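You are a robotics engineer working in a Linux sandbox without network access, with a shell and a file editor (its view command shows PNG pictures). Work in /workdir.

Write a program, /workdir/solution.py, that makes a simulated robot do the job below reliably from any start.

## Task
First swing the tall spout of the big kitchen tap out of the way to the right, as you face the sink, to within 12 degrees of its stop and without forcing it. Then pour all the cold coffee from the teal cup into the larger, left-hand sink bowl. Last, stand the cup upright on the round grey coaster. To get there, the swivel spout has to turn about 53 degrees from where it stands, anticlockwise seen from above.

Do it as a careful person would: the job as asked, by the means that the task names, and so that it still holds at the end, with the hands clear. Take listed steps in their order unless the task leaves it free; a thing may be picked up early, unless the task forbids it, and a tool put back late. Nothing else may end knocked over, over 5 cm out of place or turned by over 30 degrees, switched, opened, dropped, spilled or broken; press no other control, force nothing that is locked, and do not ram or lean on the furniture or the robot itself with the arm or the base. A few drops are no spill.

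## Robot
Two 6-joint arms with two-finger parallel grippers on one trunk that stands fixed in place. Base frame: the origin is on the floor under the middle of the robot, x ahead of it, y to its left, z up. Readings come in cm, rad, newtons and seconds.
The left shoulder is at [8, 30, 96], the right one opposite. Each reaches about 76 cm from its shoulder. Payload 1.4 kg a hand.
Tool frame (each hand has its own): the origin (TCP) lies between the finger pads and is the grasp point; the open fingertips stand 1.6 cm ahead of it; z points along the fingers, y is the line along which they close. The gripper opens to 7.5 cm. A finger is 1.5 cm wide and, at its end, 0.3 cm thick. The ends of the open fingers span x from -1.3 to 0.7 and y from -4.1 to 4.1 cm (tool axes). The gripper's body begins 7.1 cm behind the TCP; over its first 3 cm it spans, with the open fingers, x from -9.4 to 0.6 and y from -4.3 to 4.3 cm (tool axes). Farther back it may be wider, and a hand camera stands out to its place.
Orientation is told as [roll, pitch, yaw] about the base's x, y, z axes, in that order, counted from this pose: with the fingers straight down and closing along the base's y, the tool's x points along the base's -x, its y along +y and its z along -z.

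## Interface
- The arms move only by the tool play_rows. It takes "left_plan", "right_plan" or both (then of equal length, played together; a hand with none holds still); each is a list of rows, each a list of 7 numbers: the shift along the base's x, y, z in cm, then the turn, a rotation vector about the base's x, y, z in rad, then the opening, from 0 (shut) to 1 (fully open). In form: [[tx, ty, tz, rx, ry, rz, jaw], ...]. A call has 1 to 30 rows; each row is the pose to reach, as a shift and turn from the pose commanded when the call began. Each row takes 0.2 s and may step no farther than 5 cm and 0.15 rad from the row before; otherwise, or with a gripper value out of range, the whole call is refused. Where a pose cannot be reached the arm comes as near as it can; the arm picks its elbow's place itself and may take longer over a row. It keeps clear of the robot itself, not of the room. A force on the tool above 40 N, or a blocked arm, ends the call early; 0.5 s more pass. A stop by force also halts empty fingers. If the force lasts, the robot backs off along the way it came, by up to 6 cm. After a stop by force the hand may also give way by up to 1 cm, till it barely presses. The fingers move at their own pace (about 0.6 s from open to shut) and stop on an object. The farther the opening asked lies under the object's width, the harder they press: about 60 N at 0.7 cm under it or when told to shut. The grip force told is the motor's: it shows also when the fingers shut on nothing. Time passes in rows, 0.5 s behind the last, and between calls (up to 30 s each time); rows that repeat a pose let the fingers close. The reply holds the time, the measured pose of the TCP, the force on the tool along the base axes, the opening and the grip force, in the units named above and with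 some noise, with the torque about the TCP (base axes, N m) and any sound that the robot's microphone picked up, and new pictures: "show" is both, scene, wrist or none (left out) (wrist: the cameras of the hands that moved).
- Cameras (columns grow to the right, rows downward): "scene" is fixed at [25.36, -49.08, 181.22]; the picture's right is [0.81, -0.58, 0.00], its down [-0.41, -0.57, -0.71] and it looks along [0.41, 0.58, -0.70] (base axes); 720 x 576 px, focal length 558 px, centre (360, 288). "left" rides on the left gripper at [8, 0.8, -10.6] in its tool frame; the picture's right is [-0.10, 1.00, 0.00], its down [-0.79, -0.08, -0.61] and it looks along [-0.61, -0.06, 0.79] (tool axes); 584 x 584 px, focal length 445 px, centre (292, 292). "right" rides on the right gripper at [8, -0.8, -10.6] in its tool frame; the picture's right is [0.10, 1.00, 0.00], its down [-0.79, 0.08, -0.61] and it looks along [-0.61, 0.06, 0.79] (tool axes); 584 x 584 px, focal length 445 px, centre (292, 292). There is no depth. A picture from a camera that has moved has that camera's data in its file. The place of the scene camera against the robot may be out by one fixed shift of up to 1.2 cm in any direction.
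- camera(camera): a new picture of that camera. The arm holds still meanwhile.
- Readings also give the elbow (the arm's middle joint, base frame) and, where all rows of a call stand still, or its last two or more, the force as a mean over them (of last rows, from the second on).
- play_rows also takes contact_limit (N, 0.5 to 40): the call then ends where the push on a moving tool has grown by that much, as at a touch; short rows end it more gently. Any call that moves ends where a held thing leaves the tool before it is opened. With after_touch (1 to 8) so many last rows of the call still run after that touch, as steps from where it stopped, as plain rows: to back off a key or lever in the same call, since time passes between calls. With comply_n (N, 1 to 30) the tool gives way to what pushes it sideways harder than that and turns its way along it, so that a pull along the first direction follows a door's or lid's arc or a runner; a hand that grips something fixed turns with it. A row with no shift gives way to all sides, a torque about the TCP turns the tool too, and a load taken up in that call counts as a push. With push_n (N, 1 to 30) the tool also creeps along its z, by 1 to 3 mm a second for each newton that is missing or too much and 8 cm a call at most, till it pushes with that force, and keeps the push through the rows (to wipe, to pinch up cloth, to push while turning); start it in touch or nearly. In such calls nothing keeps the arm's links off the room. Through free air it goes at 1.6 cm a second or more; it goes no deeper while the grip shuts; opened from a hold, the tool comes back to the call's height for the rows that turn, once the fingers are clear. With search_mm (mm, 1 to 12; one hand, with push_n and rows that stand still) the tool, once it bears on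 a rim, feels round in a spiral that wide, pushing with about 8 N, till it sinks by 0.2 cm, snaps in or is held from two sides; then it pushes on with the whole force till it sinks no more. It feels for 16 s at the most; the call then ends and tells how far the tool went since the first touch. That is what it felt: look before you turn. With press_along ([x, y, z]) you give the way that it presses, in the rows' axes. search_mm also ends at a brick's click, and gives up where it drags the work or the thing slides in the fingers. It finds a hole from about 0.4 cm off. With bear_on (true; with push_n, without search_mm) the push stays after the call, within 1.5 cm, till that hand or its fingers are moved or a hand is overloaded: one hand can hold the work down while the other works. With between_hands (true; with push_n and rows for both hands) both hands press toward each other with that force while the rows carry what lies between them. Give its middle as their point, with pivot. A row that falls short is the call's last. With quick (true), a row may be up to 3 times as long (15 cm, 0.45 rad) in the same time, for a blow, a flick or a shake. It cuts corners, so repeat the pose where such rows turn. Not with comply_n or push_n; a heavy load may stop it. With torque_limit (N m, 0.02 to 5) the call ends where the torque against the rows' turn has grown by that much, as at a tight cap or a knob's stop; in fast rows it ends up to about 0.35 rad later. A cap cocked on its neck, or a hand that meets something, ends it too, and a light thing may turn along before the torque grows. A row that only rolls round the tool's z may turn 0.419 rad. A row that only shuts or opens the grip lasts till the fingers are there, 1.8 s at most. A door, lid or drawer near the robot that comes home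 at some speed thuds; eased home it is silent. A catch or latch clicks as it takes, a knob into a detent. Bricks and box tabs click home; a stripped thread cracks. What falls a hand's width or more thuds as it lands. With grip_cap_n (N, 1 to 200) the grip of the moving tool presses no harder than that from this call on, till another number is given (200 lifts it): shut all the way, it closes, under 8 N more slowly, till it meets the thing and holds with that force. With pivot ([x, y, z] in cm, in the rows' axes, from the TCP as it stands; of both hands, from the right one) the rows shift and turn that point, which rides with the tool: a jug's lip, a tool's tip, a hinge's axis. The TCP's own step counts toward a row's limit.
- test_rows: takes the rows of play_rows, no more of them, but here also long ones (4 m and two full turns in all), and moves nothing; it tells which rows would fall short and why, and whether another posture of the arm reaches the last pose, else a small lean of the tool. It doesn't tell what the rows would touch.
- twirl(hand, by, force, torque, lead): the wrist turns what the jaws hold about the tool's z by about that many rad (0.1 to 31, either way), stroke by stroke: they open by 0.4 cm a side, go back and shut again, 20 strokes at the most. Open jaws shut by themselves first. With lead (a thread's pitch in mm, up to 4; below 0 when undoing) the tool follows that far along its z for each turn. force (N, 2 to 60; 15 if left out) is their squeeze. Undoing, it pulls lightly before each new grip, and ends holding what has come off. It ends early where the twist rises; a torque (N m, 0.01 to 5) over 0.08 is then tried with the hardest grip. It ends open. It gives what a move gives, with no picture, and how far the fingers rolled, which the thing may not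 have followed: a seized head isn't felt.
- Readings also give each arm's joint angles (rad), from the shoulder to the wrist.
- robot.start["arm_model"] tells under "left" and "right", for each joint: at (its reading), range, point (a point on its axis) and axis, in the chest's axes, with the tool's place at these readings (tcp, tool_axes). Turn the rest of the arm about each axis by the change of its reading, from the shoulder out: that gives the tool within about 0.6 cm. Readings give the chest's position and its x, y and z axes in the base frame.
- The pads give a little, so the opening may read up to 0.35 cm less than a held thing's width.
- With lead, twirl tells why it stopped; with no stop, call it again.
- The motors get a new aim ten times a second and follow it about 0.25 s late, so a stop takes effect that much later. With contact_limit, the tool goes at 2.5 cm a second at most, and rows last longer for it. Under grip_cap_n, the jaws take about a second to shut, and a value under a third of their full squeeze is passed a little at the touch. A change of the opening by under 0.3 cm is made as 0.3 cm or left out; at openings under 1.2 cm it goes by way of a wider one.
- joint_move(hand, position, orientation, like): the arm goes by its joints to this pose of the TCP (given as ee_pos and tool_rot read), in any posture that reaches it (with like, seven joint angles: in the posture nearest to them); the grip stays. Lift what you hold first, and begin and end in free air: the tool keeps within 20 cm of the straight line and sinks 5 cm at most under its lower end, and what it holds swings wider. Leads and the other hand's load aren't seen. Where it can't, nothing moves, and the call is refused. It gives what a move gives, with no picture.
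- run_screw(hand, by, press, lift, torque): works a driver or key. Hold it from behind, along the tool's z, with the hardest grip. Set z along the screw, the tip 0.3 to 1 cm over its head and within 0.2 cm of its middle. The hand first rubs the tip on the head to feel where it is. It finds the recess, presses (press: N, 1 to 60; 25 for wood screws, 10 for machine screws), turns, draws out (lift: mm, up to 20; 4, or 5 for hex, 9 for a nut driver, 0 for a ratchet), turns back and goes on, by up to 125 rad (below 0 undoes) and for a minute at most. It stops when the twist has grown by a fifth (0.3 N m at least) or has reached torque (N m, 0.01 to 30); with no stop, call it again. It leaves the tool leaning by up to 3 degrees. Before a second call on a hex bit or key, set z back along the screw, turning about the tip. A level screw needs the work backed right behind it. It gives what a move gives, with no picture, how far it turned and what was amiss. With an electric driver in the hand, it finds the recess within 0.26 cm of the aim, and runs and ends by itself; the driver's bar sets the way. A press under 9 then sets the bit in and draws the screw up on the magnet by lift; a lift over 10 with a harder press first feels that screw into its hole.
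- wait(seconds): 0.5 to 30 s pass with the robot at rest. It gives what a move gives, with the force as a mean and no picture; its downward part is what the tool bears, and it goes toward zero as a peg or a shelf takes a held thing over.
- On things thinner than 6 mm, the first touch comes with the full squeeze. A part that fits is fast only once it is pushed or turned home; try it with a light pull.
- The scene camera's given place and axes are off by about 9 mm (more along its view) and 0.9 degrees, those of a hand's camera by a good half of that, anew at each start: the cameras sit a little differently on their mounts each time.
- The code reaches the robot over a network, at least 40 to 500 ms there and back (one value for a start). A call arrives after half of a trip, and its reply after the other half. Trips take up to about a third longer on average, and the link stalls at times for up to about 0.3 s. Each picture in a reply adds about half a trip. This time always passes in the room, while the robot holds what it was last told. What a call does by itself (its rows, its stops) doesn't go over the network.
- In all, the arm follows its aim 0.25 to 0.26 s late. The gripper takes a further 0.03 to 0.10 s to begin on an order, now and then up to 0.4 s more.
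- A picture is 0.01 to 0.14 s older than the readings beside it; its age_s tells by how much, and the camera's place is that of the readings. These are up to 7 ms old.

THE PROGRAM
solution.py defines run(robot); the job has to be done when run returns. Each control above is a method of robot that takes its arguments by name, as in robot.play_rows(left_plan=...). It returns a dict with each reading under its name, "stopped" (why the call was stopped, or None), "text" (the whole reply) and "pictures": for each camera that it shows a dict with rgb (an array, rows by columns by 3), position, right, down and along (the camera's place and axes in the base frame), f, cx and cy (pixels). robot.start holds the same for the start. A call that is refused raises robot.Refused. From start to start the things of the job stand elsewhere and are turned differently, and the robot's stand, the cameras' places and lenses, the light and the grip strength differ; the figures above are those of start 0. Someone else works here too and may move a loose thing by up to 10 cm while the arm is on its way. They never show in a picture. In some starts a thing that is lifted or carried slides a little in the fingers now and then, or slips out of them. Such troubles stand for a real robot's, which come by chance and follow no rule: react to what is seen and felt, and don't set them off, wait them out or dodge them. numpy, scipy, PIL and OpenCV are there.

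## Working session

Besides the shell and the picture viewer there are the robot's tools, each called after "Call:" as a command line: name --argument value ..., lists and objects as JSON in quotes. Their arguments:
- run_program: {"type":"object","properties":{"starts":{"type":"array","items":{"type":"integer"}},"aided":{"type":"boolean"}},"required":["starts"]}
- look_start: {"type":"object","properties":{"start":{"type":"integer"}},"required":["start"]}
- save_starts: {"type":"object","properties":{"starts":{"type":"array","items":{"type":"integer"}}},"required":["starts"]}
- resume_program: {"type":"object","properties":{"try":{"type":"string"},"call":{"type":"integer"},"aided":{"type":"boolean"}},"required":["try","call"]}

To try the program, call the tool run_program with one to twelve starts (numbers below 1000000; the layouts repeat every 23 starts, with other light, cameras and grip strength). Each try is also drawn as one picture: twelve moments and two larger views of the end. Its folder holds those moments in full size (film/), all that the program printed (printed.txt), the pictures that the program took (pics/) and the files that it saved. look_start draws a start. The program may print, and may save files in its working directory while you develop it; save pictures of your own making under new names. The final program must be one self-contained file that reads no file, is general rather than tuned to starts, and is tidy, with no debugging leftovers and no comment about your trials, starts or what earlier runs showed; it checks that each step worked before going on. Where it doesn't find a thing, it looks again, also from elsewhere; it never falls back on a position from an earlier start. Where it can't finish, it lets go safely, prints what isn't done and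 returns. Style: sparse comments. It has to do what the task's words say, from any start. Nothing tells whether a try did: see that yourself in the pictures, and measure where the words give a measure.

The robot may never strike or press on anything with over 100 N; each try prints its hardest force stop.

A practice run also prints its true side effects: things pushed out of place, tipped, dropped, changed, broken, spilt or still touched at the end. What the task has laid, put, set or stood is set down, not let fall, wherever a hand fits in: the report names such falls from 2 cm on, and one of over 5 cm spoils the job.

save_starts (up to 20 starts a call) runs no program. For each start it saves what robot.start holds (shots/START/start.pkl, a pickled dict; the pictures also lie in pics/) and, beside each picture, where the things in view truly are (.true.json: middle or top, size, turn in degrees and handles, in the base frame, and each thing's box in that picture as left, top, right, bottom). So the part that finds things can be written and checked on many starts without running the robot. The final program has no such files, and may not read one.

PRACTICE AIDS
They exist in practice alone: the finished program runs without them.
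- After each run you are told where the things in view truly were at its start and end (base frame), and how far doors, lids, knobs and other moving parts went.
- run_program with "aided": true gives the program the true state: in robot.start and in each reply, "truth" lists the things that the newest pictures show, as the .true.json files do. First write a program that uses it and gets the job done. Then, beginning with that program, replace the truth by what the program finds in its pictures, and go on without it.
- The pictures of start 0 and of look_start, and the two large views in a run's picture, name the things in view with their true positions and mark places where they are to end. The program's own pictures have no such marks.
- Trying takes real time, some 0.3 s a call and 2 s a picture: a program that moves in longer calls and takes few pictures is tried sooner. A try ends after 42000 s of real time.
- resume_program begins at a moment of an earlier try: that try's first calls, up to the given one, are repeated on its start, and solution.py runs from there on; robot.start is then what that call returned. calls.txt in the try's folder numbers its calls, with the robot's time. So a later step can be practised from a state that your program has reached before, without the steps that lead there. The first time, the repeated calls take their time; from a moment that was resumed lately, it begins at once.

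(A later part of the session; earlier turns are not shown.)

Call:
run_program --starts '[0,4]' --aided true

```text
start 0: the program ran to its end; ended at 136 s after 65 calls; force stops 0; side effects: none; picture: runs/007_start0/film.png
truly, at the start (base frame, cm): swivel spout middle [89.0, -13.7, 113.7], turned to -35.0 degrees (shut -49.0, open 21.0); teal coffee cup middle [61.0, 25.9, 95.8], turned -105.0 degrees; sink middle [69.3, -6.6, 77.5], turned -90.0 degrees; slate coaster middle [47.3, 25.2, 91.8], turned 102.0 degrees; blue sponge middle [65.0, -28.7, 88.9]; cutlery drawer middle [64.6, 42.3, 77.7], slid to 0.0 (shut 0.0, open 44.5)
truly, at the end (base frame, cm): swivel spout middle [90.5, -20.4, 113.7], turned to 12.5 degrees (shut -49.0, open 21.0); teal coffee cup middle [47.4, 24.1, 96.4], turned -110.0 degrees; sink middle [69.3, -6.6, 77.5], turned -90.0 degrees; slate coaster middle [47.3, 25.2, 91.8], turned 101.0 degrees; blue sponge middle [65.0, -28.7, 88.9]
truly, parts that move: swivel spout turns from -49 (shut) to 21 (open) degrees: -35 at the start, -36.4 to 12.5 on the way, 12.5 at the end; cutlery drawer slides from 0 (shut) to 445 (open) mm: 0 at the start, 0 to 0 on the way, 0 at the end; tap lever turns from 0 (shut) to 48 (open) degrees: 0 at the start, 0 to 0 on the way, 0 at the end; hand soap pump slides from 0 (shut) to 12 (open) mm: -0 at the start, -0 to -0 on the way, -0 at the end; counter soap pump slides from 0 (shut) to 13 (open) mm: -0 at the start, -0 to -0 on the way, -0 at the end
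 held #48 ok [-0.   -0.17 -0.06] [-0.3 -1.3  0.5] edges 0.40 fill 0.61
   49 t108 pour/carry/move left [ 56.3  10.7 101.4] err [-0.16  0.02 -0.33] [ 0.3  0.2 -0. ] w 1.17 F [6.1, -3.1, 0.9] trim [-0.1 -0.7  0.5 -0.1  0.  -0.2] 
   true cup [53.2, 7.0, 98.5] tilt 7 [93.9, 103.2] yaw -128.0
FIT coaster #50 scene ok pos [50.64 26.69 91.53] yaw -108.5 skew [-0.1  0.  -0. ] edges 0.69 fill 0.56 ERR [3.34 1.49 0.03]
   51 t112 follow_coaster/move left [ 41.1  20.7 104.2] err [-0.26  0.15 -0.24] [0.5 0.1 0. ] w 1.17 F [6.3, -2.1, 1.2] trim [-0.1 -0.7  0.5 -0.1  0.  -0.2] 
   true cup [38.3, 16.6, 102.3] tilt 26 [96.2, 108.4] yaw -113.0
FIT held #52 ok [ 0.   -0.   -0.04] [-0.   0.5 -0.1] edges 0.49 fill 0.61
FIT coaster #52 left ok pos [47.51 25.24 91.48] yaw -173.3 skew [ 0.1  0.6 -0.1] edges 0.81 fill 0.50 ERR [ 0.21  0.04 -0.02]
   53 t116 set_down/carry/move left [ 48.8  28.1 100.6] err [-0.3  -0.06  0.02] [ 0.2 -0.   0.4] w 1.17 F [2.0, -0.4, -0.6] trim [-0.1 -0.7  0.5 -0.1  0.  -0.2] 
   54 t118 set_down/settle left [ 48.8  28.1 100.6] err [-0.13  0.04  0.1 ] [-0.  -0.4  0.1] w 1.17 F [1.5, -0.7, -0.9] trim [ 0.1 -0.1 -0.  -0.1 -0.4  0.1] 
   true cup [47.0, 23.7, 98.3] tilt 7 [93.6, 103.0] yaw -110.0
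FIT held #55 ok [-0.02 -0.03  0.01] [-0.4 -0.7  0.5] edges 0.45 fill 0.54
   56 t120 set_down/carry/move left [48.8 28.1 98.8] err [ 0.   -0.04  0.25] [-0.  -0.8 -0.3] w 1.17 F [6.8, -0.7, 1.1] trim [ 0.1 -0.1 -0.  -0.1 -0.4  0.1] 
   57 t121 set_down/settle left [48.8 28.1 98.8] err [ 0.01 -0.    0.21] [-0.1 -0.7 -0.2] w 1.17 F [-0.3, -0.5, -1.6] trim [ 0.1  0.4 -0.5  0.6 -0.2 -0.1] 
   58 t123 set_down/carry/move left [48.8 28.1 98. ] err [0.19 0.04 0.93] [-0.2 -1.1 -0.1] w 1.17 F [-0.3, -0.2, 1.3] trim [ 0.1  0.4 -0.5  0.6 -0.2 -0.1] 
   59 t125 set_down left [48.8 28.1 98. ] err [0.46 0.2  0.92] [ 0.2 -2.1  0.3] w 1.15 F [2.2, -0.5, 1.9] trim [-0.  -0.8 -0.6 -1.4  0.8 -0.2] 
   60 t128 set_down/grip left [48.8 28.1 98. ] err [0.45 0.15 0.91] [ 0.2 -2.   0.3] w 4.46 F [-0.1, -0.2, -0.9] trim [-0.  -0.8 -0.6 -1.4  0.8 -0.2] 
   61 t131 set_down/move left [ 45.5  28.  104. ] err [0.75 0.28 1.22] [ 0.3 -2.9  0.5] w 4.46 F [0.7, 0.6, -2.0] trim [-0.  -0.8 -0.6 -1.4  0.8 -0.2] 
   62 t133 move left [ 36.6  26.5 110.7] err [0.71 0.12 0.63] [ 0.4 -2.5  0.7] w 4.46 F [-2.4, 0.4, -2.3] trim [-0.  -0.8 -0.6 -1.4  0.8 -0.2] 
   64 t136 park/move left [ 28.  30. 107.] err [0.52 0.16 0.52] [ 0.7 -3.   0.2] w 4.46 F [0.7, -1.8, 2.4] trim [-0.  -0.8 -0.6 -1.4  0.8 -0.2]

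start 4: the program ran to its end; ended at 143 s after 65 calls; force stops 0; side effects: none; picture: runs/007_start4/film.png
truly, at the start (base frame, cm): swivel spout middle [79.0, 11.3, 113.7], turned to -35.0 degrees (shut -49.0, open 21.0); teal coffee cup middle [50.8, 52.4, 95.8], turned -16.0 degrees; sink middle [59.3, 18.4, 77.5], turned -90.0 degrees; slate coaster middle [35.6, 52.0, 91.8], turned 69.0 degrees; blue sponge middle [55.0, -3.7, 88.9]; sink stopper middle [51.0, 27.0, 69.4], turned -90.0 degrees; fork middle [63.8, 39.8, 102.6], turned -90.0 degrees; fork middle [62.3, 42.7, 102.4], turned 90.0 degrees; fork middle [65.3, 39.9, 102.5], turned -90.0 degrees; dessert spoon middle [64.8, -38.4, 100.8], turned 92.0 degrees; disposer plate middle [56.7, -19.3, 59.4], turned to 0.0 degrees (shut 0.0, open 360.0); dessert spoon middle [66.2, -38.4, 100.8], turned 93.0 degrees; pink rag middle [43.9, -49.1, 92.2], its own corners [[47.6, -37.6, 92.0], [56.3, -46.9, 91.8], [44.2, -62.6, 91.9], [30.7, -48.0, 91.9]], 86% lying open; dessert spoon middle [67.7, -38.4, 100.8], turned 93.0 degrees; red serving spoon middle [66.7, 43.5, 106.4], turned 103.0 degrees; dessert spoon middle [69.1, -38.4, 100.8], turned 94.0 degrees
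truly, at the end (base frame, cm): swivel spout middle [80.7, 4.4, 113.7], turned to 14.0 degrees (shut -49.0, open 21.0); teal coffee cup middle [37.3, 52.1, 96.4], turned -7.0 degrees; sink middle [59.3, 18.4, 77.5], turned -90.0 degrees; slate coaster middle [35.7, 52.0, 91.8], turned 69.0 degrees; pink rag middle [43.9, -49.1, 92.2], its own corners [[47.6, -37.6, 92.0], [56.3, -46.9, 91.8], [44.2, -62.6, 91.9], [30.7, -48.0, 91.9]], 86% lying open; fork middle [62.3, 42.7, 102.4], turned 90.0 degrees; fork middle [63.8, 39.8, 102.6], turned -90.0 degrees; dessert spoon middle [64.8, -38.4, 100.8], turned 92.0 degrees; fork middle [65.3, 39.9, 102.5], turned -90.0 degrees; dessert spoon middle [66.2, -38.4, 100.8], turned 93.0 degrees; dessert spoon middle [67.7, -38.4, 100.8], turned 93.0 degrees; red serving spoon middle [66.7, 43.5, 106.4], turned 103.0 degrees; dessert spoon middle [69.1, -38.4, 100.8], turned 94.0 degrees; blue sponge middle [55.0, -3.7, 88.9]; clean sign magnet middle [30.3, -50.5, 72.5], turned -90.0 degrees
truly, parts that move: swivel spout turns from -49 (shut) to 21 (open) degrees: -35 at the start, -35 to 14 on the way, 14 at the end; disposer plate turns from 0 (shut) to 360 (open) degrees: 0 at the start, 0 to 0 on the way, 0 at the end; cutlery drawer slides from 0 (shut) to 445 (open) mm: 0 at the start, 0 to 0 on the way, 0 at the end; tap lever turns from 0 (shut) to 48 (open) degrees: 0 at the start, 0 to 0 on the way, 0 at the end; hand soap pump slides from 0 (shut) to 12 (open) mm: -0 at the start, -0 to -0 on the way, -0 at the end; counter soap pump slides from 0 (shut) to 13 (open) mm: -0 at the start, -0 to -0 on the way, -0 at the end; filter tap lever turns from 0 (shut) to 50 (open) degrees: -0 at the start, -0 to -0 on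 the way, -0 at the end
 0. 0. 0. 0.] 
   true cup [45.8, 32.6, 99.3] tilt 5 [94.5, 104.0] yaw -36.0
FIT coaster #48 scene ok pos [37.65 51.45 91.54] yaw -169.3 skew [-0.  0. -0.] edges 0.83 fill 0.88 ERR [ 2.05 -0.55  0.04]
   49 t117 follow_coaster/move left [ 33.9  40.8 104.2] err [0.08 0.08 0.01] [-0.   0.5 -0.4] w 0.98 F [-2.9, -2.1, -4.6] trim [0. 0. 0. 0. 0. 0.] 
   true cup [36.0, 36.9, 101.5] tilt 27 [94.8, 108.2] yaw -13.0
FIT held #50 ok [ 0.73 -0.41 -0.06] [ 2.3  0.6 -4.5] edges 0.42 fill 0.56
FIT coaster #50 left ok pos [35.88 52.11 91.39] yaw -124.4 skew [-1.  -1.1 -0. ] edges 0.87 fill 0.44 ERR [ 0.28  0.11 -0.11]
   51 t121 set_down/carry/move left [ 33.4  54.7 101.2] err [-0.01 -0.06  0.45] [ 0.2 -0.3 -0.1] w 0.98 F [0.5, -1.3, -0.6] trim [0. 0. 0. 0. 0. 0.] 
   52 t122 set_down/settle left [ 33.4  54.7 101.2] err [-0.03 -0.02  0.17] [ 0.2 -0.3 -0.1] w 0.98 F [-0.8, -1.1, -0.2] trim [ 0.   0.3  0.4 -0.4  0.1 -0. ] 
   true cup [36.3, 51.5, 98.4] tilt 4 [93.7, 103.0] yaw -9.0
FIT held #53 ok [-0.32  0.4   0.11] [-0.3 -0.4  2.1] edges 0.41 fill 0.53
   54 t125 set_down/carry/move left [33.9 54.6 99.3] err [0.15 0.24 0.05] [ 0.3 -0.5 -0. ] w 0.98 F [-0.3, 1.7, 0.6] trim [ 0.   0.3  0.4 -0.4  0.1 -0. ] 
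   55 t126 set_down/settle left [33.9 54.6 99.3] err [0.23 0.24 0.01] [ 0.4 -0.5 -0. ] w 0.95 F [-3.1, -0.4, -0.9] trim [-0.2  0.1  0.4  0.2  0.3 -0.1] 
   56 t127 set_down/settle left [33.9 54.6 99.3] err [0.24 0.22 0.03] [ 0.4 -0.5 -0. ] w 0.95 F [-1.0, 1.7, -0.4] trim [-0.3 -0.1  0.3  1.   0.4 -0.2] 
   57 t128 set_down/settle left [33.9 54.6 99.3] err [0.24 0.16 0.06] [ 0.6 -0.3  0.1] w 0.95 F [-0.1, 1.9, -0.8] trim [-0.3 -0.3  0.2  1.8  0.4 -0.2] 
   58 t130 set_down/carry/move left [33.9 54.6 98.5] err [0.33 0.22 0.78] [ 1.  -0.8  0.1] w 0.95 F [0.7, 1.8, 3.7] trim [-0.3 -0.3  0.2  1.8  0.4 -0.2] 
   59 t132 set_down left [33.9 54.6 98.5] err [0.45 0.37 0.72] [ 1.3 -1.4  0.1] w 0.95 F [-1.3, -1.5, 4.5] trim [0. 0. 0. 0. 0. 0.] 
   60 t134 set_down/grip left [33.9 54.6 98.5] err [0.38 0.3  0.28] [ 0.7 -0.8  0.1] w 4.45 F [-1.3, 0.3, 2.3] trim [0. 0. 0. 0. 0. 0.] 
   61 t137 set_down/move left [ 31.4  52.5 104.5] err [0.17 0.   0.3 ] [ 0.3 -0.3  0.2] w 4.45 F [-0.1, -0.1, -3.1] trim [0. 0. 0. 0. 0. 0.] 
   62 t139 move left [ 27.1  45.6 110.7] err [0.22 0.09 0.03] [-0.1  0.2 -0.2] w 4.45 F [0.3, 1.8, 3.1] trim [0. 0. 0. 0. 0. 0.] 
   64 t143 park/move left [ 28.  30. 107.] err [-0.01  0.02  0.14] [-0.1 -0.4 -0. ] w 4.45 F [0.4, 1.3, 2.6] trim [0. 0. 0. 0. 0. 0.]
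```

```bash
cd /workdir && ls && wc -l src/* && cat src/a_head.py src/b_arm.py
```

```text
build.sh
cal.py
cal2.py
cal3.py
cal4.py
camfix.pkl
dev.py
lib.py
mont.py
mount.pkl
old
pics
runs
sheet.py
shots
show.py
solution.py
src
start0
t1.py
t2.py
t3.py
t4.py
tab.py
v
   52 src/a_head.py
  136 src/b_arm.py
   71 src/c_models.py
  146 src/d_view.py
  102 src/e_find.py
  106 src/edges.py
  341 src/f_job.py
   75 src/kin.py
  131 src/shim.py
 1160 total
"""Swing the tap's spout aside, empty the teal cup into the big bowl, stand the cup on the coaster."""
import copy
from collections import namedtuple

import cv2
import numpy as np
from scipy.spatial.transform import Rotation

# Lengths in cm, angles in rad, forces in N.
DEG = np.pi / 180
UP = np.array([0.0, 0.0, 1.0])
SIDE = {"left": 1.0, "right": -1.0}

COUNTER = 91.5
SPOUT_REACH, SPOUT_GRIP_HEIGHT = 24.5, 19.3
BOWL_FROM_TAP = np.array([-28.2, 8.7, 0.0])
CUP_RADIUS, CUP_HEIGHT, CUP_WALL = 3.7, 8.5, 0.4
COASTER_RADIUS, COASTER_HEIGHT = 4.5, 0.6

Pose = namedtuple("Pose", "pos axes")


def turn(vector):
    return Rotation.from_rotvec(np.asarray(vector, float)).as_matrix()


def rotvec(matrix):
    return Rotation.from_matrix(matrix).as_rotvec()


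def about(axis, angle):
    return turn(angle * np.eye(3)["xyz".index(axis)])


def heading(angle):
    return np.array([np.cos(angle), np.sin(angle), 0.0])


def bearing(vector):
    return np.arctan2(vector[1], vector[0])


def wrap(angle):
    return (angle + np.pi) % (2 * np.pi) - np.pi


def unit(v):
    return v / (np.linalg.norm(v, axis=-1, keepdims=True) + 1e-9)


def apart(a, b):
    return np.hypot(a[0] - b[0], a[1] - b[1])


# ---------------------------------------------------------------- arms

TOOL_DOWN = np.diag([-1.0, 1.0, -1.0])
FULL_OPENING = 7.5
UPPER_ARM, FOREARM, FOREARM_BEND, WRIST_LINK = 26.4, 25.22, 0.2403, 7.38
WRIST_IN_TOOL = np.array([-4.35, 0.0, -16.66])
JOINT_LOW = np.array([-2.55, -1.5, 0.48, -1.51, -1.51, -2.04])
JOINT_HIGH = np.array([2.55, 2.03, 3.02, 1.51, 1.51, 2.04])
STIFFNESS = np.array([80.0, 80.0, 80.0, 10.0, 10.0, 10.0]) * 100
STICTION = np.array([0.15, 0.7, 0.7, 0.45, 0.25, 0.15]) * DEG


class Stopped(Exception):
    """The robot ended a move early."""


def tool(yaw, lean, roll=0.0):
    """Tool axes: facing yaw, leaning forward from straight down, rolled about the fingers."""
    return about("z", yaw) @ about("y", -lean) @ TOOL_DOWN @ about("z", roll)


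def chain(a, b):
    return Pose(a.pos + a.axes @ b.pos, a.axes @ b.axes)


def between(a, b, t):
    return Pose(a.pos + t * (b.pos - a.pos), turn(t * rotvec(b.axes @ a.axes.T)) @ a.axes)


def rows_needed(a, b, step, swing):
    return max(np.linalg.norm(b.pos - a.pos) / step, np.linalg.norm(rotvec(b.axes @ a.axes.T)) / swing)


class Arm:
    """Moves one arm, allowing for the sag and friction of its soft joints."""

    def __init__(self, robot, hand):
        self.robot, self.hand = robot, hand
        self.root = np.array([6.0, 30.0 * SIDE[hand], 96.0])
        self.load, self.load_at = 0.0, np.zeros(3)
        self.mount = np.zeros(3)
        self.read(robot.start)
        self.jaw = self.width
        self.restart(0.0)

    def read(self, reply):
        axes = Rotation.from_euler("xyz", reply[self.hand + "_tool_rot"]).as_matrix() @ TOOL_DOWN
        self.pose = Pose(np.array(reply[self.hand + "_ee_pos"], float), axes)
        self.width = reply[self.hand + "_gripper_width"]

    def restart(self, drag):
        """Takes the commanded pose anew from the measured one."""
        self.aim, self.angles = self.pose, self.joints(self.pose)[0]
        self.trim, self.drag = np.zeros(6), np.zeros(6) + drag
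        self.sent = self.forward(self.angles + self.drag * STICTION)

    def azimuth(self, point):
        return bearing(point - self.root)

    def forward(self, q):
        """Joints: azimuth, shoulder, elbow, wrist pitch, wrist yaw, roll."""
        slopes = np.array([q[1], q[1] + q[2] - FOREARM_BEND, q[1] + q[2] + q[3]])
        links = np.array([UPPER_ARM, FOREARM, WRIST_LINK])
        wrist = np.array([2.0 + links @ np.sin(slopes), 0.0, links @ np.cos(slopes)])
        swing = about("z", q[0])
        axes = swing @ about("y", slopes[2] - np.pi) @ about("x", q[4]) @ TOOL_DOWN @ about("z", q[5])
        return Pose(self.root + swing @ wrist - axes @ WRIST_IN_TOOL, axes)

    def joints(self, pose):
        """Elbow-up joints for a pose, and the room left to the nearest limit."""
        wrist = pose.pos + pose.axes @ WRIST_IN_TOOL - self.root
        local = about("z", -bearing(wrist)) @ pose.axes
        yaw = np.arcsin(np.clip(local[1, 2], -1, 1))
        pitch = np.pi + wrap(np.arctan2(local[0, 2], local[2, 2]) - np.pi)
        rest = (about("y", pitch - np.pi) @ about("x", yaw) @ TOOL_DOWN).T @ local
        out = np.hypot(wrist[0], wrist[1]) - 2.0 - WRIST_LINK * np.sin(pitch)
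        rise = wrist[2] - WRIST_LINK * np.cos(pitch)
        span = np.hypot(out, rise)
        bend = np.arccos(np.clip((span ** 2 - UPPER_ARM ** 2 - FOREARM ** 2) / (2 * UPPER_ARM * FOREARM), -1, 1))
        shoulder = np.arctan2(out, rise) - np.arctan2(FOREARM * np.sin(bend), UPPER_ARM + FOREARM * np.cos(bend))
        elbow = bend + FOREARM_BEND
        q = np.array([bearing(wrist), shoulder, elbow, pitch - shoulder - elbow, yaw, bearing(rest[:, 0])])
        return q, min((q - JOINT_LOW).min(), (JOINT_HIGH - q).min())

    def reaches(self, *poses):
        return all(self.joints(pose)[1] > 0.08 for pose in poses)

    def sag(self, q):
        """Turn of each joint that holds the load up."""
        nudged = [self.forward(q + 1e-3 * e) for e in np.vstack([np.zeros(6), np.eye(6)])] if self.load else []
        heights = np.array([(pose.pos + pose.axes @ self.load_at)[2] for pose in nudged] or [0.0] * 7)
        return self.load * (heights[1:] - heights[0]) / 1e-3 / STIFFNESS

    def command(self, pose):
        q = self.joints(pose)[0]
        self.drag = np.clip(self.drag + (q - self.angles) / (0.5 * DEG), -1, 1)
        self.angles = q
        return self.forward(np.clip(q + self.sag(q) + self.drag * STICTION + self.trim, JOINT_LOW, JOINT_HIGH))

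    def play(self, poses, load=None, **options):
        """Passes through the poses, a row each; the expected load changes evenly on the way."""
        path = [self.sent]
        for pose, self.load in zip(poses, np.linspace(self.load, self.load if load is None else load, len(poses) + 1)[1:]):
            start, goal = path[-1], self.command(pose)
            n = int(rows_needed(start, goal, 4.8, 0.14)) + 1
            path += [between(start, goal, (k + 1) / n) for k in range(n)]
        path.append(path[-1])
        self.aim = poses[-1]
        for part in np.array_split(np.arange(1, len(path)), (len(path) + 28) // 30):
            rows = [np.r_[path[k].pos - self.sent.pos, rotvec(path[k].axes @ self.sent.axes.T),
                          min(1.0, self.jaw / FULL_OPENING)].tolist() for k in part]
            reply = self.robot.play_rows(**{self.hand + "_plan": rows}, **options)
            self.sent = path[part[-1]]
            self.read(reply)
            if reply["stopped"]:
                self.restart(0.0)
                raise Stopped(reply["stopped"])

    def move(self, goal, step=3.0, swing=0.1, **options):
        """A straight move that starts and ends softly."""
        n = int(1.5 * rows_needed(self.aim, goal, step, swing)) + 2
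        self.play([between(self.aim, goal, (1 - np.cos(np.pi * (k + 1) / n)) / 2) for k in range(n)], **options)

    def settle(self, tolerance=0.25):
        """Trims the command till the tool is read where it is meant to be."""
        for _ in range(3):
            if rows_needed(self.pose, self.aim, tolerance, 4 * tolerance * DEG) < 1:
                break
            self.trim = np.clip(self.trim + 0.8 * (self.angles - self.joints(self.pose)[0]), -5 * DEG, 5 * DEG)
            self.play([self.aim])

    def grip(self, opening, rows=4, **options):
        self.jaw = opening
        self.play([self.aim] * rows, **options)
```

```bash
cd /workdir && cat src/c_models.py src/d_view.py
```

```text
# ---------------------------------------------------------------- shapes

def outline(points, radius=0.0, weight=1.0):
    """Edge rows: point, tangent, signed tube radius, weight."""
    points = np.asarray(points, float)
    rows = np.zeros((len(points), 8))
    rows[:, :3], rows[:, 3:6] = points, unit(np.gradient(points, axis=0))
    rows[:, 6], rows[:, 7] = radius, weight
    return rows


def tube(points, radius, weight=1.0):
    return np.vstack([outline(points, radius, weight), outline(points, -np.asarray(radius), weight)])


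def line(a, b, n):
    return np.linspace(a, b, 2 * n + 1)[1::2]


def arc(radius, z, n, middle=0.0, half=np.pi):
    a = line(middle - half, middle + half, n)
    return np.stack([radius * np.cos(a), radius * np.sin(a), np.full(n, z)], 1)


def rounded_box(x0, x1, y0, y1, z, corner, n):
    ring = arc(corner, z, 4 * n)
    ring[:, 0] += np.where(ring[:, 0] > 0, x1 - corner, x0 + corner)
    ring[:, 1] += np.where(ring[:, 1] > 0, y1 - corner, y0 + corner)
    sides = [line(ring[k * n - 1], ring[k * n % (4 * n)], n // 2) for k in range(1, 5)]
    return np.vstack([outline(part) for part in np.split(ring, 4) + sides])


def moved(rows, pos, axes):
    out = rows.copy()
    out[:, :3], out[:, 3:6] = rows[:, :3] @ axes.T + pos, rows[:, 3:6] @ axes.T
    return out


def tap_edges():
    """The tap over its pivot, with the spout along x."""
    a = line(0, np.pi, 24)
    bow = np.stack([SPOUT_REACH / 2 * (1 - np.cos(a)) - 0.24 * np.sin(a) ** 2, 0 * a, 26.9 + 10.2 * np.sin(a)], 1)
    return np.vstack([tube(line([0, 0, 1.5], [0, 0, 12.3], 8), 1.85), tube(line([0, 0, 13], [0, 0, 27], 10), 0.97),
                      tube(bow, 0.97), tube(line([SPOUT_REACH, 0, 26.5], [SPOUT_REACH, 0, 22.3], 4), 1.05),
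                      tube(line([SPOUT_REACH, 0, 22.3], [SPOUT_REACH, 0, 17.1], 8), line(1.13, 1.36, 8), 1.5),
                      outline(arc(1.34, 17.1, 12) + [SPOUT_REACH, 0, 0])])


def sink_edges():
    """Both bowls and the tap's foot, from the tap's pivot; x points to the wall."""
    return np.vstack([rounded_box(-49.5, -6.7, -12.2, 29.7, -4, 12, 10), rounded_box(-49.5, -11.8, -42.7, -14.6, -4, 9, 6),
                      outline(line([-49.8, 20, 0], [-49.8, -33, 0], 16)), outline(line([-58.2, 40, -1], [-58.2, -40, -1], 16)),
                      tube(line([0, 0, 1.5], [0, 0, 12.3], 6), 1.85), tube(line([0, 0, 13], [0, 0, 27], 6), 0.97)])


def finger_edges(width):
    """Both fingers in the tool frame."""
    rows = []
    for side in (1, -1):
        for a, b, n in (((0.85, 0.14, 1.4), (0.85, 0.64, -1.45), 6), ((0.85, 0.64, -1.45), (0.85, 1.7, -4), 12),
                        ((-0.55, 0, 1.4), (-3.52, 0, -2.8), 14), ((0.85, 0.17, 1.4), (0.85, 0.17, -4.5), 8)):
            rows.append(outline((line(a, b, n) + [0, width / 2, 0]) * [1, side, 1]))
    return np.vstack(rows)


def gripper_hulls(width):
    finger = np.array([[0.9, 0.3, 1.6], [-0.6, 0, 1.6], [0.9, 0.7, -1.4], [0.9, 2.6, -6], [0.9, 0, -7], [-7, 0, -7]])
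    finger = finger + [0, width / 2, 0]
    return finger, finger * [1, -1, 1], np.array([[0.9, y, z] for y in (-7, 7) for z in (-6.1, -9.5)])


# ---------------------------------------------------------------- pictures

Shape = namedtuple("Shape", "edges spots tint", defaults=(None, None))
Fit = namedtuple("Fit", "pos yaw skew edges fill")


class View:
    """A picture in which known shapes are sought.

    A placing has seven numbers: position, yaw, and the skew, the small turn about the anchor
    by which the camera truly stands off its given pose.
    """

    def __init__(self, picture, anchor=None, shift=0.0):
        self.pos = np.array(picture["position"], float) + shift
        self.axes = np.array([picture["right"], picture["down"], picture["along"]], float)
        self.f, self.centre = picture["f"], np.array([picture["cx"], picture["cy"]]) - 0.5
        self.anchor, self.skew = (self.pos, 0.8 * DEG) if anchor is None else (anchor, 3 * DEG)
        r, g, b = cv2.split(np.log(cv2.GaussianBlur(np.asarray(picture["rgb"], np.float32), (0, 0), 0.9) + 25))
        self.colour = np.dstack([(r + g + b) / 3, 1.5 * (r - g), 0.75 * (r + g) - 1.5 * b])
        gx, gy = (cv2.Sobel(self.colour, cv2.CV_32F, *d, scale=0.125) for d in ((1, 0), (0, 1)))
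        self.tensor = np.dstack([(gx * gx - gy * gy).sum(2), 2 * (gx * gy).sum(2), (gx * gx + gy * gy).sum(2)])
        self.free = np.ones(r.shape, np.float32)

    def within(self, frame):
        """The same view, told in another frame."""
        view = copy.copy(self)
        view.pos, view.anchor = (self.pos - frame.pos) @ frame.axes, (self.anchor - frame.pos) @ frame.axes
        view.axes = self.axes @ frame.axes
        return view

    def levelled(self, skew):
        """The same view, with a skew taken out."""
        view = copy.copy(self)
        view.pos, view.axes = self.anchor + turn(skew) @ (self.pos - self.anchor), self.axes @ turn(-skew)
        return view

    def pixels(self, local):
        return self.centre + self.f * local[..., :2] / np.maximum(local[..., 2:], 0.5)

    def project(self, points):
        return self.pixels((points - self.pos) @ self.axes.T)

    def hide(self, points, margin=4):
        hull = cv2.convexHull(self.project(points).clip(-5000, 5000).astype(np.int32))
        cv2.fillConvexPoly(self.free, hull, 0.0)
        cv2.polylines(self.free, [hull], True, 0.0, 2 * margin)

    def sample(self, image, uv):
        flat = uv.reshape(-1, 2).astype(np.float32)
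        rows = np.pad(flat, ((0, -len(flat) % 1024), (0, 0))).reshape(-1, 1024, 2)
        out = cv2.remap(image, rows, None, cv2.INTER_LINEAR).reshape(-1, *image.shape[2:])
        return out[:len(flat)].reshape(uv.shape[:-1] + image.shape[2:])

    def frames(self, placings):
        """Origins and transposed axes of placings, in the camera's frame."""
        seen = self.axes @ turn(-placings[:, 4:])
        origin = (seen @ (placings[:, :3] - self.anchor)[..., None])[..., 0] + self.axes @ (self.anchor - self.pos)
        axes = seen @ turn(placings[:, 3:4] * UP)
        return origin[:, None].astype(np.float32), axes.transpose(0, 2, 1).astype(np.float32)

    def spots(self, points, placings):
        origin, axes = self.frames(placings)
        return self.pixels(points[:, :3].astype(np.float32) @ axes + origin)

    def contour(self, edges, placings):
        """Pixels and pixel normals of the edges, for each placing."""
        origin, axes = self.frames(placings)
        edges = edges.astype(np.float32)
        points, along, radius = edges[:, :3] @ axes + origin, edges[:, 3:6] @ axes, edges[:, 6:7]
        if radius.any():
            across = np.cross(along, points)
            ratio = np.minimum(radius ** 2 / (across ** 2).sum(-1, keepdims=True), 0.9)
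            sideways = np.sign(radius) * np.sqrt(ratio * (1 - ratio))
            points = points + sideways * across - ratio * np.cross(across, along)
        step = unit(along[..., :2] * points[..., 2:] - points[..., :2] * along[..., 2:])
        return self.pixels(points), np.stack([-step[..., 1], step[..., 0]], -1)

    def directions(self, blur):
        field = self.tensor[..., :2] / (self.tensor[..., 2:] + 0.025 ** 2) * self.free[..., None]
        return cv2.GaussianBlur(field, (0, 0), blur) * np.float32(max(1.0, blur / 1.5) ** 0.7)

    def support(self, field, edges, placings):
        """How well the picture's edges run along the given ones, from -1 to 1."""
        uv, n = self.contour(edges, placings)
        seen = self.sample(field, uv)
        fit = seen[..., 0] * (n[..., 0] ** 2 - n[..., 1] ** 2) + 2 * seen[..., 1] * n[..., 0] * n[..., 1]
        return fit @ edges[:, 7] / edges[:, 7].sum()

    def fill(self, tint, spots, placings):
        """How well a tint from -1 to 1 agrees with the signs of the spots' weights."""
        return self.sample(tint, self.spots(spots, placings)) @ spots[:, 3] / np.abs(spots[:, 3]).sum()

    def slopes(self, edges, placing, sigma):
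        """Pixels by which each edge moves across itself for one sigma of each number."""
        uv, n = self.contour(edges, placing + 0.02 * np.vstack([0 * sigma, np.diag(sigma)]))
        return ((uv[1:] - uv[0]) * n[0]).sum(-1).T / 0.02

    def refine(self, edges, placing, guess, sigma):
        for span in (5, 4, 3, 2, 2):
            uv, n = (a[0] for a in self.contour(edges, placing[None]))
            steps = np.linspace(-span, span, 25)
            probes = uv[:, None] + steps[:, None] * n[:, None]
            t = self.sample(self.tensor, probes)
            across = t[..., 0] * (n[:, :1] ** 2 - n[:, 1:] ** 2) + 2 * t[..., 1] * n[:, :1] * n[:, 1:]
            strength = np.sqrt(np.maximum(across, 0)) * self.sample(self.free, probes)
            inner = strength[:, 1:-1]
            peak = inner * (inner >= strength[:, :-2]) * (inner >= strength[:, 2:])
            merit = peak / (peak + 0.04) * np.exp(-(steps[1:-1] / span) ** 2)
            offset, trust = steps[1:-1][merit.argmax(1)], merit.max(1) * edges[:, 7]
            slopes, step = self.slopes(edges, placing, sigma), np.zeros(7)
            for scale in (span, span / 2, span / 3, span / 3):
                w = 0.5 * trust / (1 + ((slopes @ step - offset) / scale) ** 2) ** 2
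                step = np.linalg.solve(slopes.T @ (slopes * w[:, None]) + np.eye(7),
                                       slopes.T @ (w * offset) - (placing - guess) / sigma)
            placing = placing + step * sigma
        return placing

    def locate(self, shape, pos, spread, yaw=0.0, yaw_spread=1e-3, skew=None, tries=4000):
        """The best placing of a shape near a guess: many random ones, of which the best climb uphill."""
        random = np.random.default_rng(0)
        guess = np.r_[pos, yaw, 0, 0, 0]
        sigma = np.r_[spread, yaw_spread, np.ones(3) * (self.skew if skew is None else skew)]
        tint = shape.tint(self) * self.free if shape.tint else None

        def merit(placings, field):
            total = self.support(field, shape.edges, placings) - 0.004 * (((placings - guess) / sigma) ** 2).sum(1)
            return total + 0.6 * self.fill(tint, shape.spots, placings) if shape.tint else total

        pool = guess + sigma * random.standard_normal((tries, 7))
        field = self.directions(4.0)
        merits = np.concatenate([merit(part, field) for part in np.array_split(pool, tries // 1000)])
        for keep, blur in ((60, 4.0), (50, 3.0), (30, 3.0), (20, 2.0), (12, 2.0), (8, 1.2), (6, 1.2)):
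            pool, field = pool[np.argsort(-merits)[:keep]], self.directions(blur)
            slopes = self.slopes(shape.edges, pool[0], sigma) / blur
            shake = np.linalg.cholesky(np.linalg.inv(slopes.T @ slopes / len(slopes) + 4 * np.eye(7)))
            brood = pool[:, None] + sigma * (random.standard_normal((keep, 40, 7)) @ shake.T)
            brood[:, 0] = pool
            merits = merit(brood.reshape(-1, 7), field).reshape(keep, -1)
            pool, merits = brood[np.arange(keep), merits.argmax(1)], merits.max(1)
        pool, field = np.array([self.refine(shape.edges, p, guess, sigma) for p in pool]), self.directions(0.7)
        best = pool[merit(pool, field).argmax()][None]
        fill = self.fill(tint, shape.spots, best)[0] if shape.tint else 0.0
        return Fit(best[0, :3], best[0, 3], best[0, 4:], self.support(field, shape.edges, best)[0], fill)
```

```bash
cd /workdir && cat src/e_find.py
```

```text
def teal(view):
    red, yellow = (view.colour[..., k] - np.percentile(view.colour[::4, ::4, k], 60) for k in (1, 2))
    return np.clip(np.minimum.reduce([-red - 0.18, 0.5 * (0.2 - yellow), yellow - 1.3 * red + 0.2]) / 0.1, -1, 1)


def grey(view):
    light, red, yellow = (view.colour[..., k] - np.percentile(view.colour[::4, ::4, k], 60) for k in range(3))
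    return np.clip(np.minimum.reduce([-red - 0.5 * yellow - 0.1, 1.5 * (red + 0.3), 0.5 * (light + 0.7)]) / 0.12, -1, 1)


def streaked(view):
    return view.directions(1.5)[..., 0]


def weighted(points, weight):
    return np.c_[points, np.full(len(points), weight / len(points))]


def cup_shape():
    """A cup over the middle of its foot, seen from x."""
    edges = [outline(arc(CUP_RADIUS, CUP_HEIGHT - 0.1, 28)), outline(arc(CUP_RADIUS - CUP_WALL, CUP_HEIGHT, 28)),
             tube(line([0, 0, 0.8], [0, 0, CUP_HEIGHT], 12), CUP_RADIUS, 1.5), outline(arc(CUP_RADIUS - 0.1, 0.1, 12, 0, 1.1))]
    wall = np.vstack([arc(CUP_RADIUS, z, 7, 0, 1.0) for z in (1.5, 3.5, 5.5, 7.3)])
    beside = np.array([[0, y, z] for y in (-5.5, -4.6, 4.6, 5.5) for z in (1, 3, 5, 7, 9)])
    above = np.array([[x, y, z] for x, z in ((0, CUP_HEIGHT + 0.4), (-CUP_RADIUS, CUP_HEIGHT + 1.2)) for y in (-2, 0, 2)])
    return Shape(np.vstack(edges), np.vstack([weighted(wall, 1), weighted(beside, -0.5), weighted(above, -0.5)]), teal)


def coaster_shape():
    inside = np.vstack([arc(r, COASTER_HEIGHT, n) for r, n in ((1, 4), (2.5, 10), (3.8, 16))])
    around = np.vstack([arc(r, 0, 20) for r in (5.4, 6.4)])
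    edges = [outline(arc(COASTER_RADIUS, COASTER_HEIGHT, 40)), outline(arc(COASTER_RADIUS, 0, 12, 0, 1.2))]
    return Shape(np.vstack(edges), np.vstack([weighted(inside, 1), weighted(around, -1)]), grey)


def tap_shape():
    head = np.vstack([arc(0.8, z, 7) for z in np.arange(18.0, 26.0)]) + [SPOUT_REACH, 0, 0]
    return Shape(tap_edges(), weighted(head, 1), streaked)


CUP, COASTER, TAP, SINK = cup_shape(), coaster_shape(), tap_shape(), Shape(sink_edges())


def find_round(view, shape, guess, spread):
    """A cup or coaster on the counter, sought twice as its outline depends on the side it is seen from."""
    for reach, tries in ((spread, 8000 if spread > 3 else 3000), (1.0, 1000)):
        guess = np.r_[guess[:2], COUNTER]
        fit = view.locate(shape, guess, [reach, reach, 0.7], bearing(view.pos - guess), tries=tries)
        guess = fit.pos
    return fit


def find_cup(view, guess, spread):
    fit = find_round(view, CUP, guess, spread)
    return fit if fit.edges > 0.3 and fit.fill > 0.3 else None


def find_coaster(view, guess, spread):
    fit = find_round(view, COASTER, guess, spread)
    return fit if fit.edges > 0.45 and fit.fill > 0.3 else None


def find_sink(view):
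    fit = view.locate(SINK, [90, 0, COUNTER], [15, 20, 0.8], 0.0, 4 * DEG, tries=16000)
    return fit if fit.edges > 0.2 else None


def find_tap(view, guess, spread, yaw, yaw_spread):
    fit = view.locate(TAP, np.r_[guess[:2], COUNTER], [spread, spread, 0.7], yaw, yaw_spread, tries=12000)
    return fit if fit.edges > 0.3 else None


def cup_hull():
    return np.vstack([arc(CUP_RADIUS, z, 24) for z in (0, CUP_HEIGHT)])


def find_handle(view, cup):
    """Direction in which the cup's handle points."""
    view = view.levelled(cup.skew)
    loop = np.vstack([line([4, 0, 6.8], [6.4, 0, 6.8], 5), line([6.8, 0, 6.4], [6.8, 0, 2.6], 5),
                      line([6.4, 0, 2.2], [4, 0, 2.2], 5)])
    edges = np.vstack([tube(part, 0.5) for part in np.split(loop, 3)])
    body = copy.copy(view)
    body.free = view.free.copy()
    body.hide(cup.pos + cup_hull())
    angles = np.arange(0, 360, 4) * DEG
    placings = np.array([np.r_[cup.pos, angle, 0, 0, 0] for angle in angles])
    front = np.cos(angles - bearing(view.pos - cup.pos)) > 0
    merit = np.where(front, *(v.support(v.directions(1.5), edges, placings) for v in (view, body)))
    merit += view.fill(teal(view) * body.free, weighted(loop, 1), placings)
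    return angles[merit.argmax()]


def find_held(view, frame):
    """The cup's pose in the frame where it is expected, or None."""
    view = view.within(frame)
    fit = view.locate(CUP, np.zeros(3), [0.7] * 3, bearing(view.pos), skew=7 * DEG, tries=3000)
    if fit.edges < 0.2 or fit.fill < 0.2:
        return None
    return Pose(view.anchor + turn(-fit.skew) @ (fit.pos - view.anchor), turn(-fit.skew))
```

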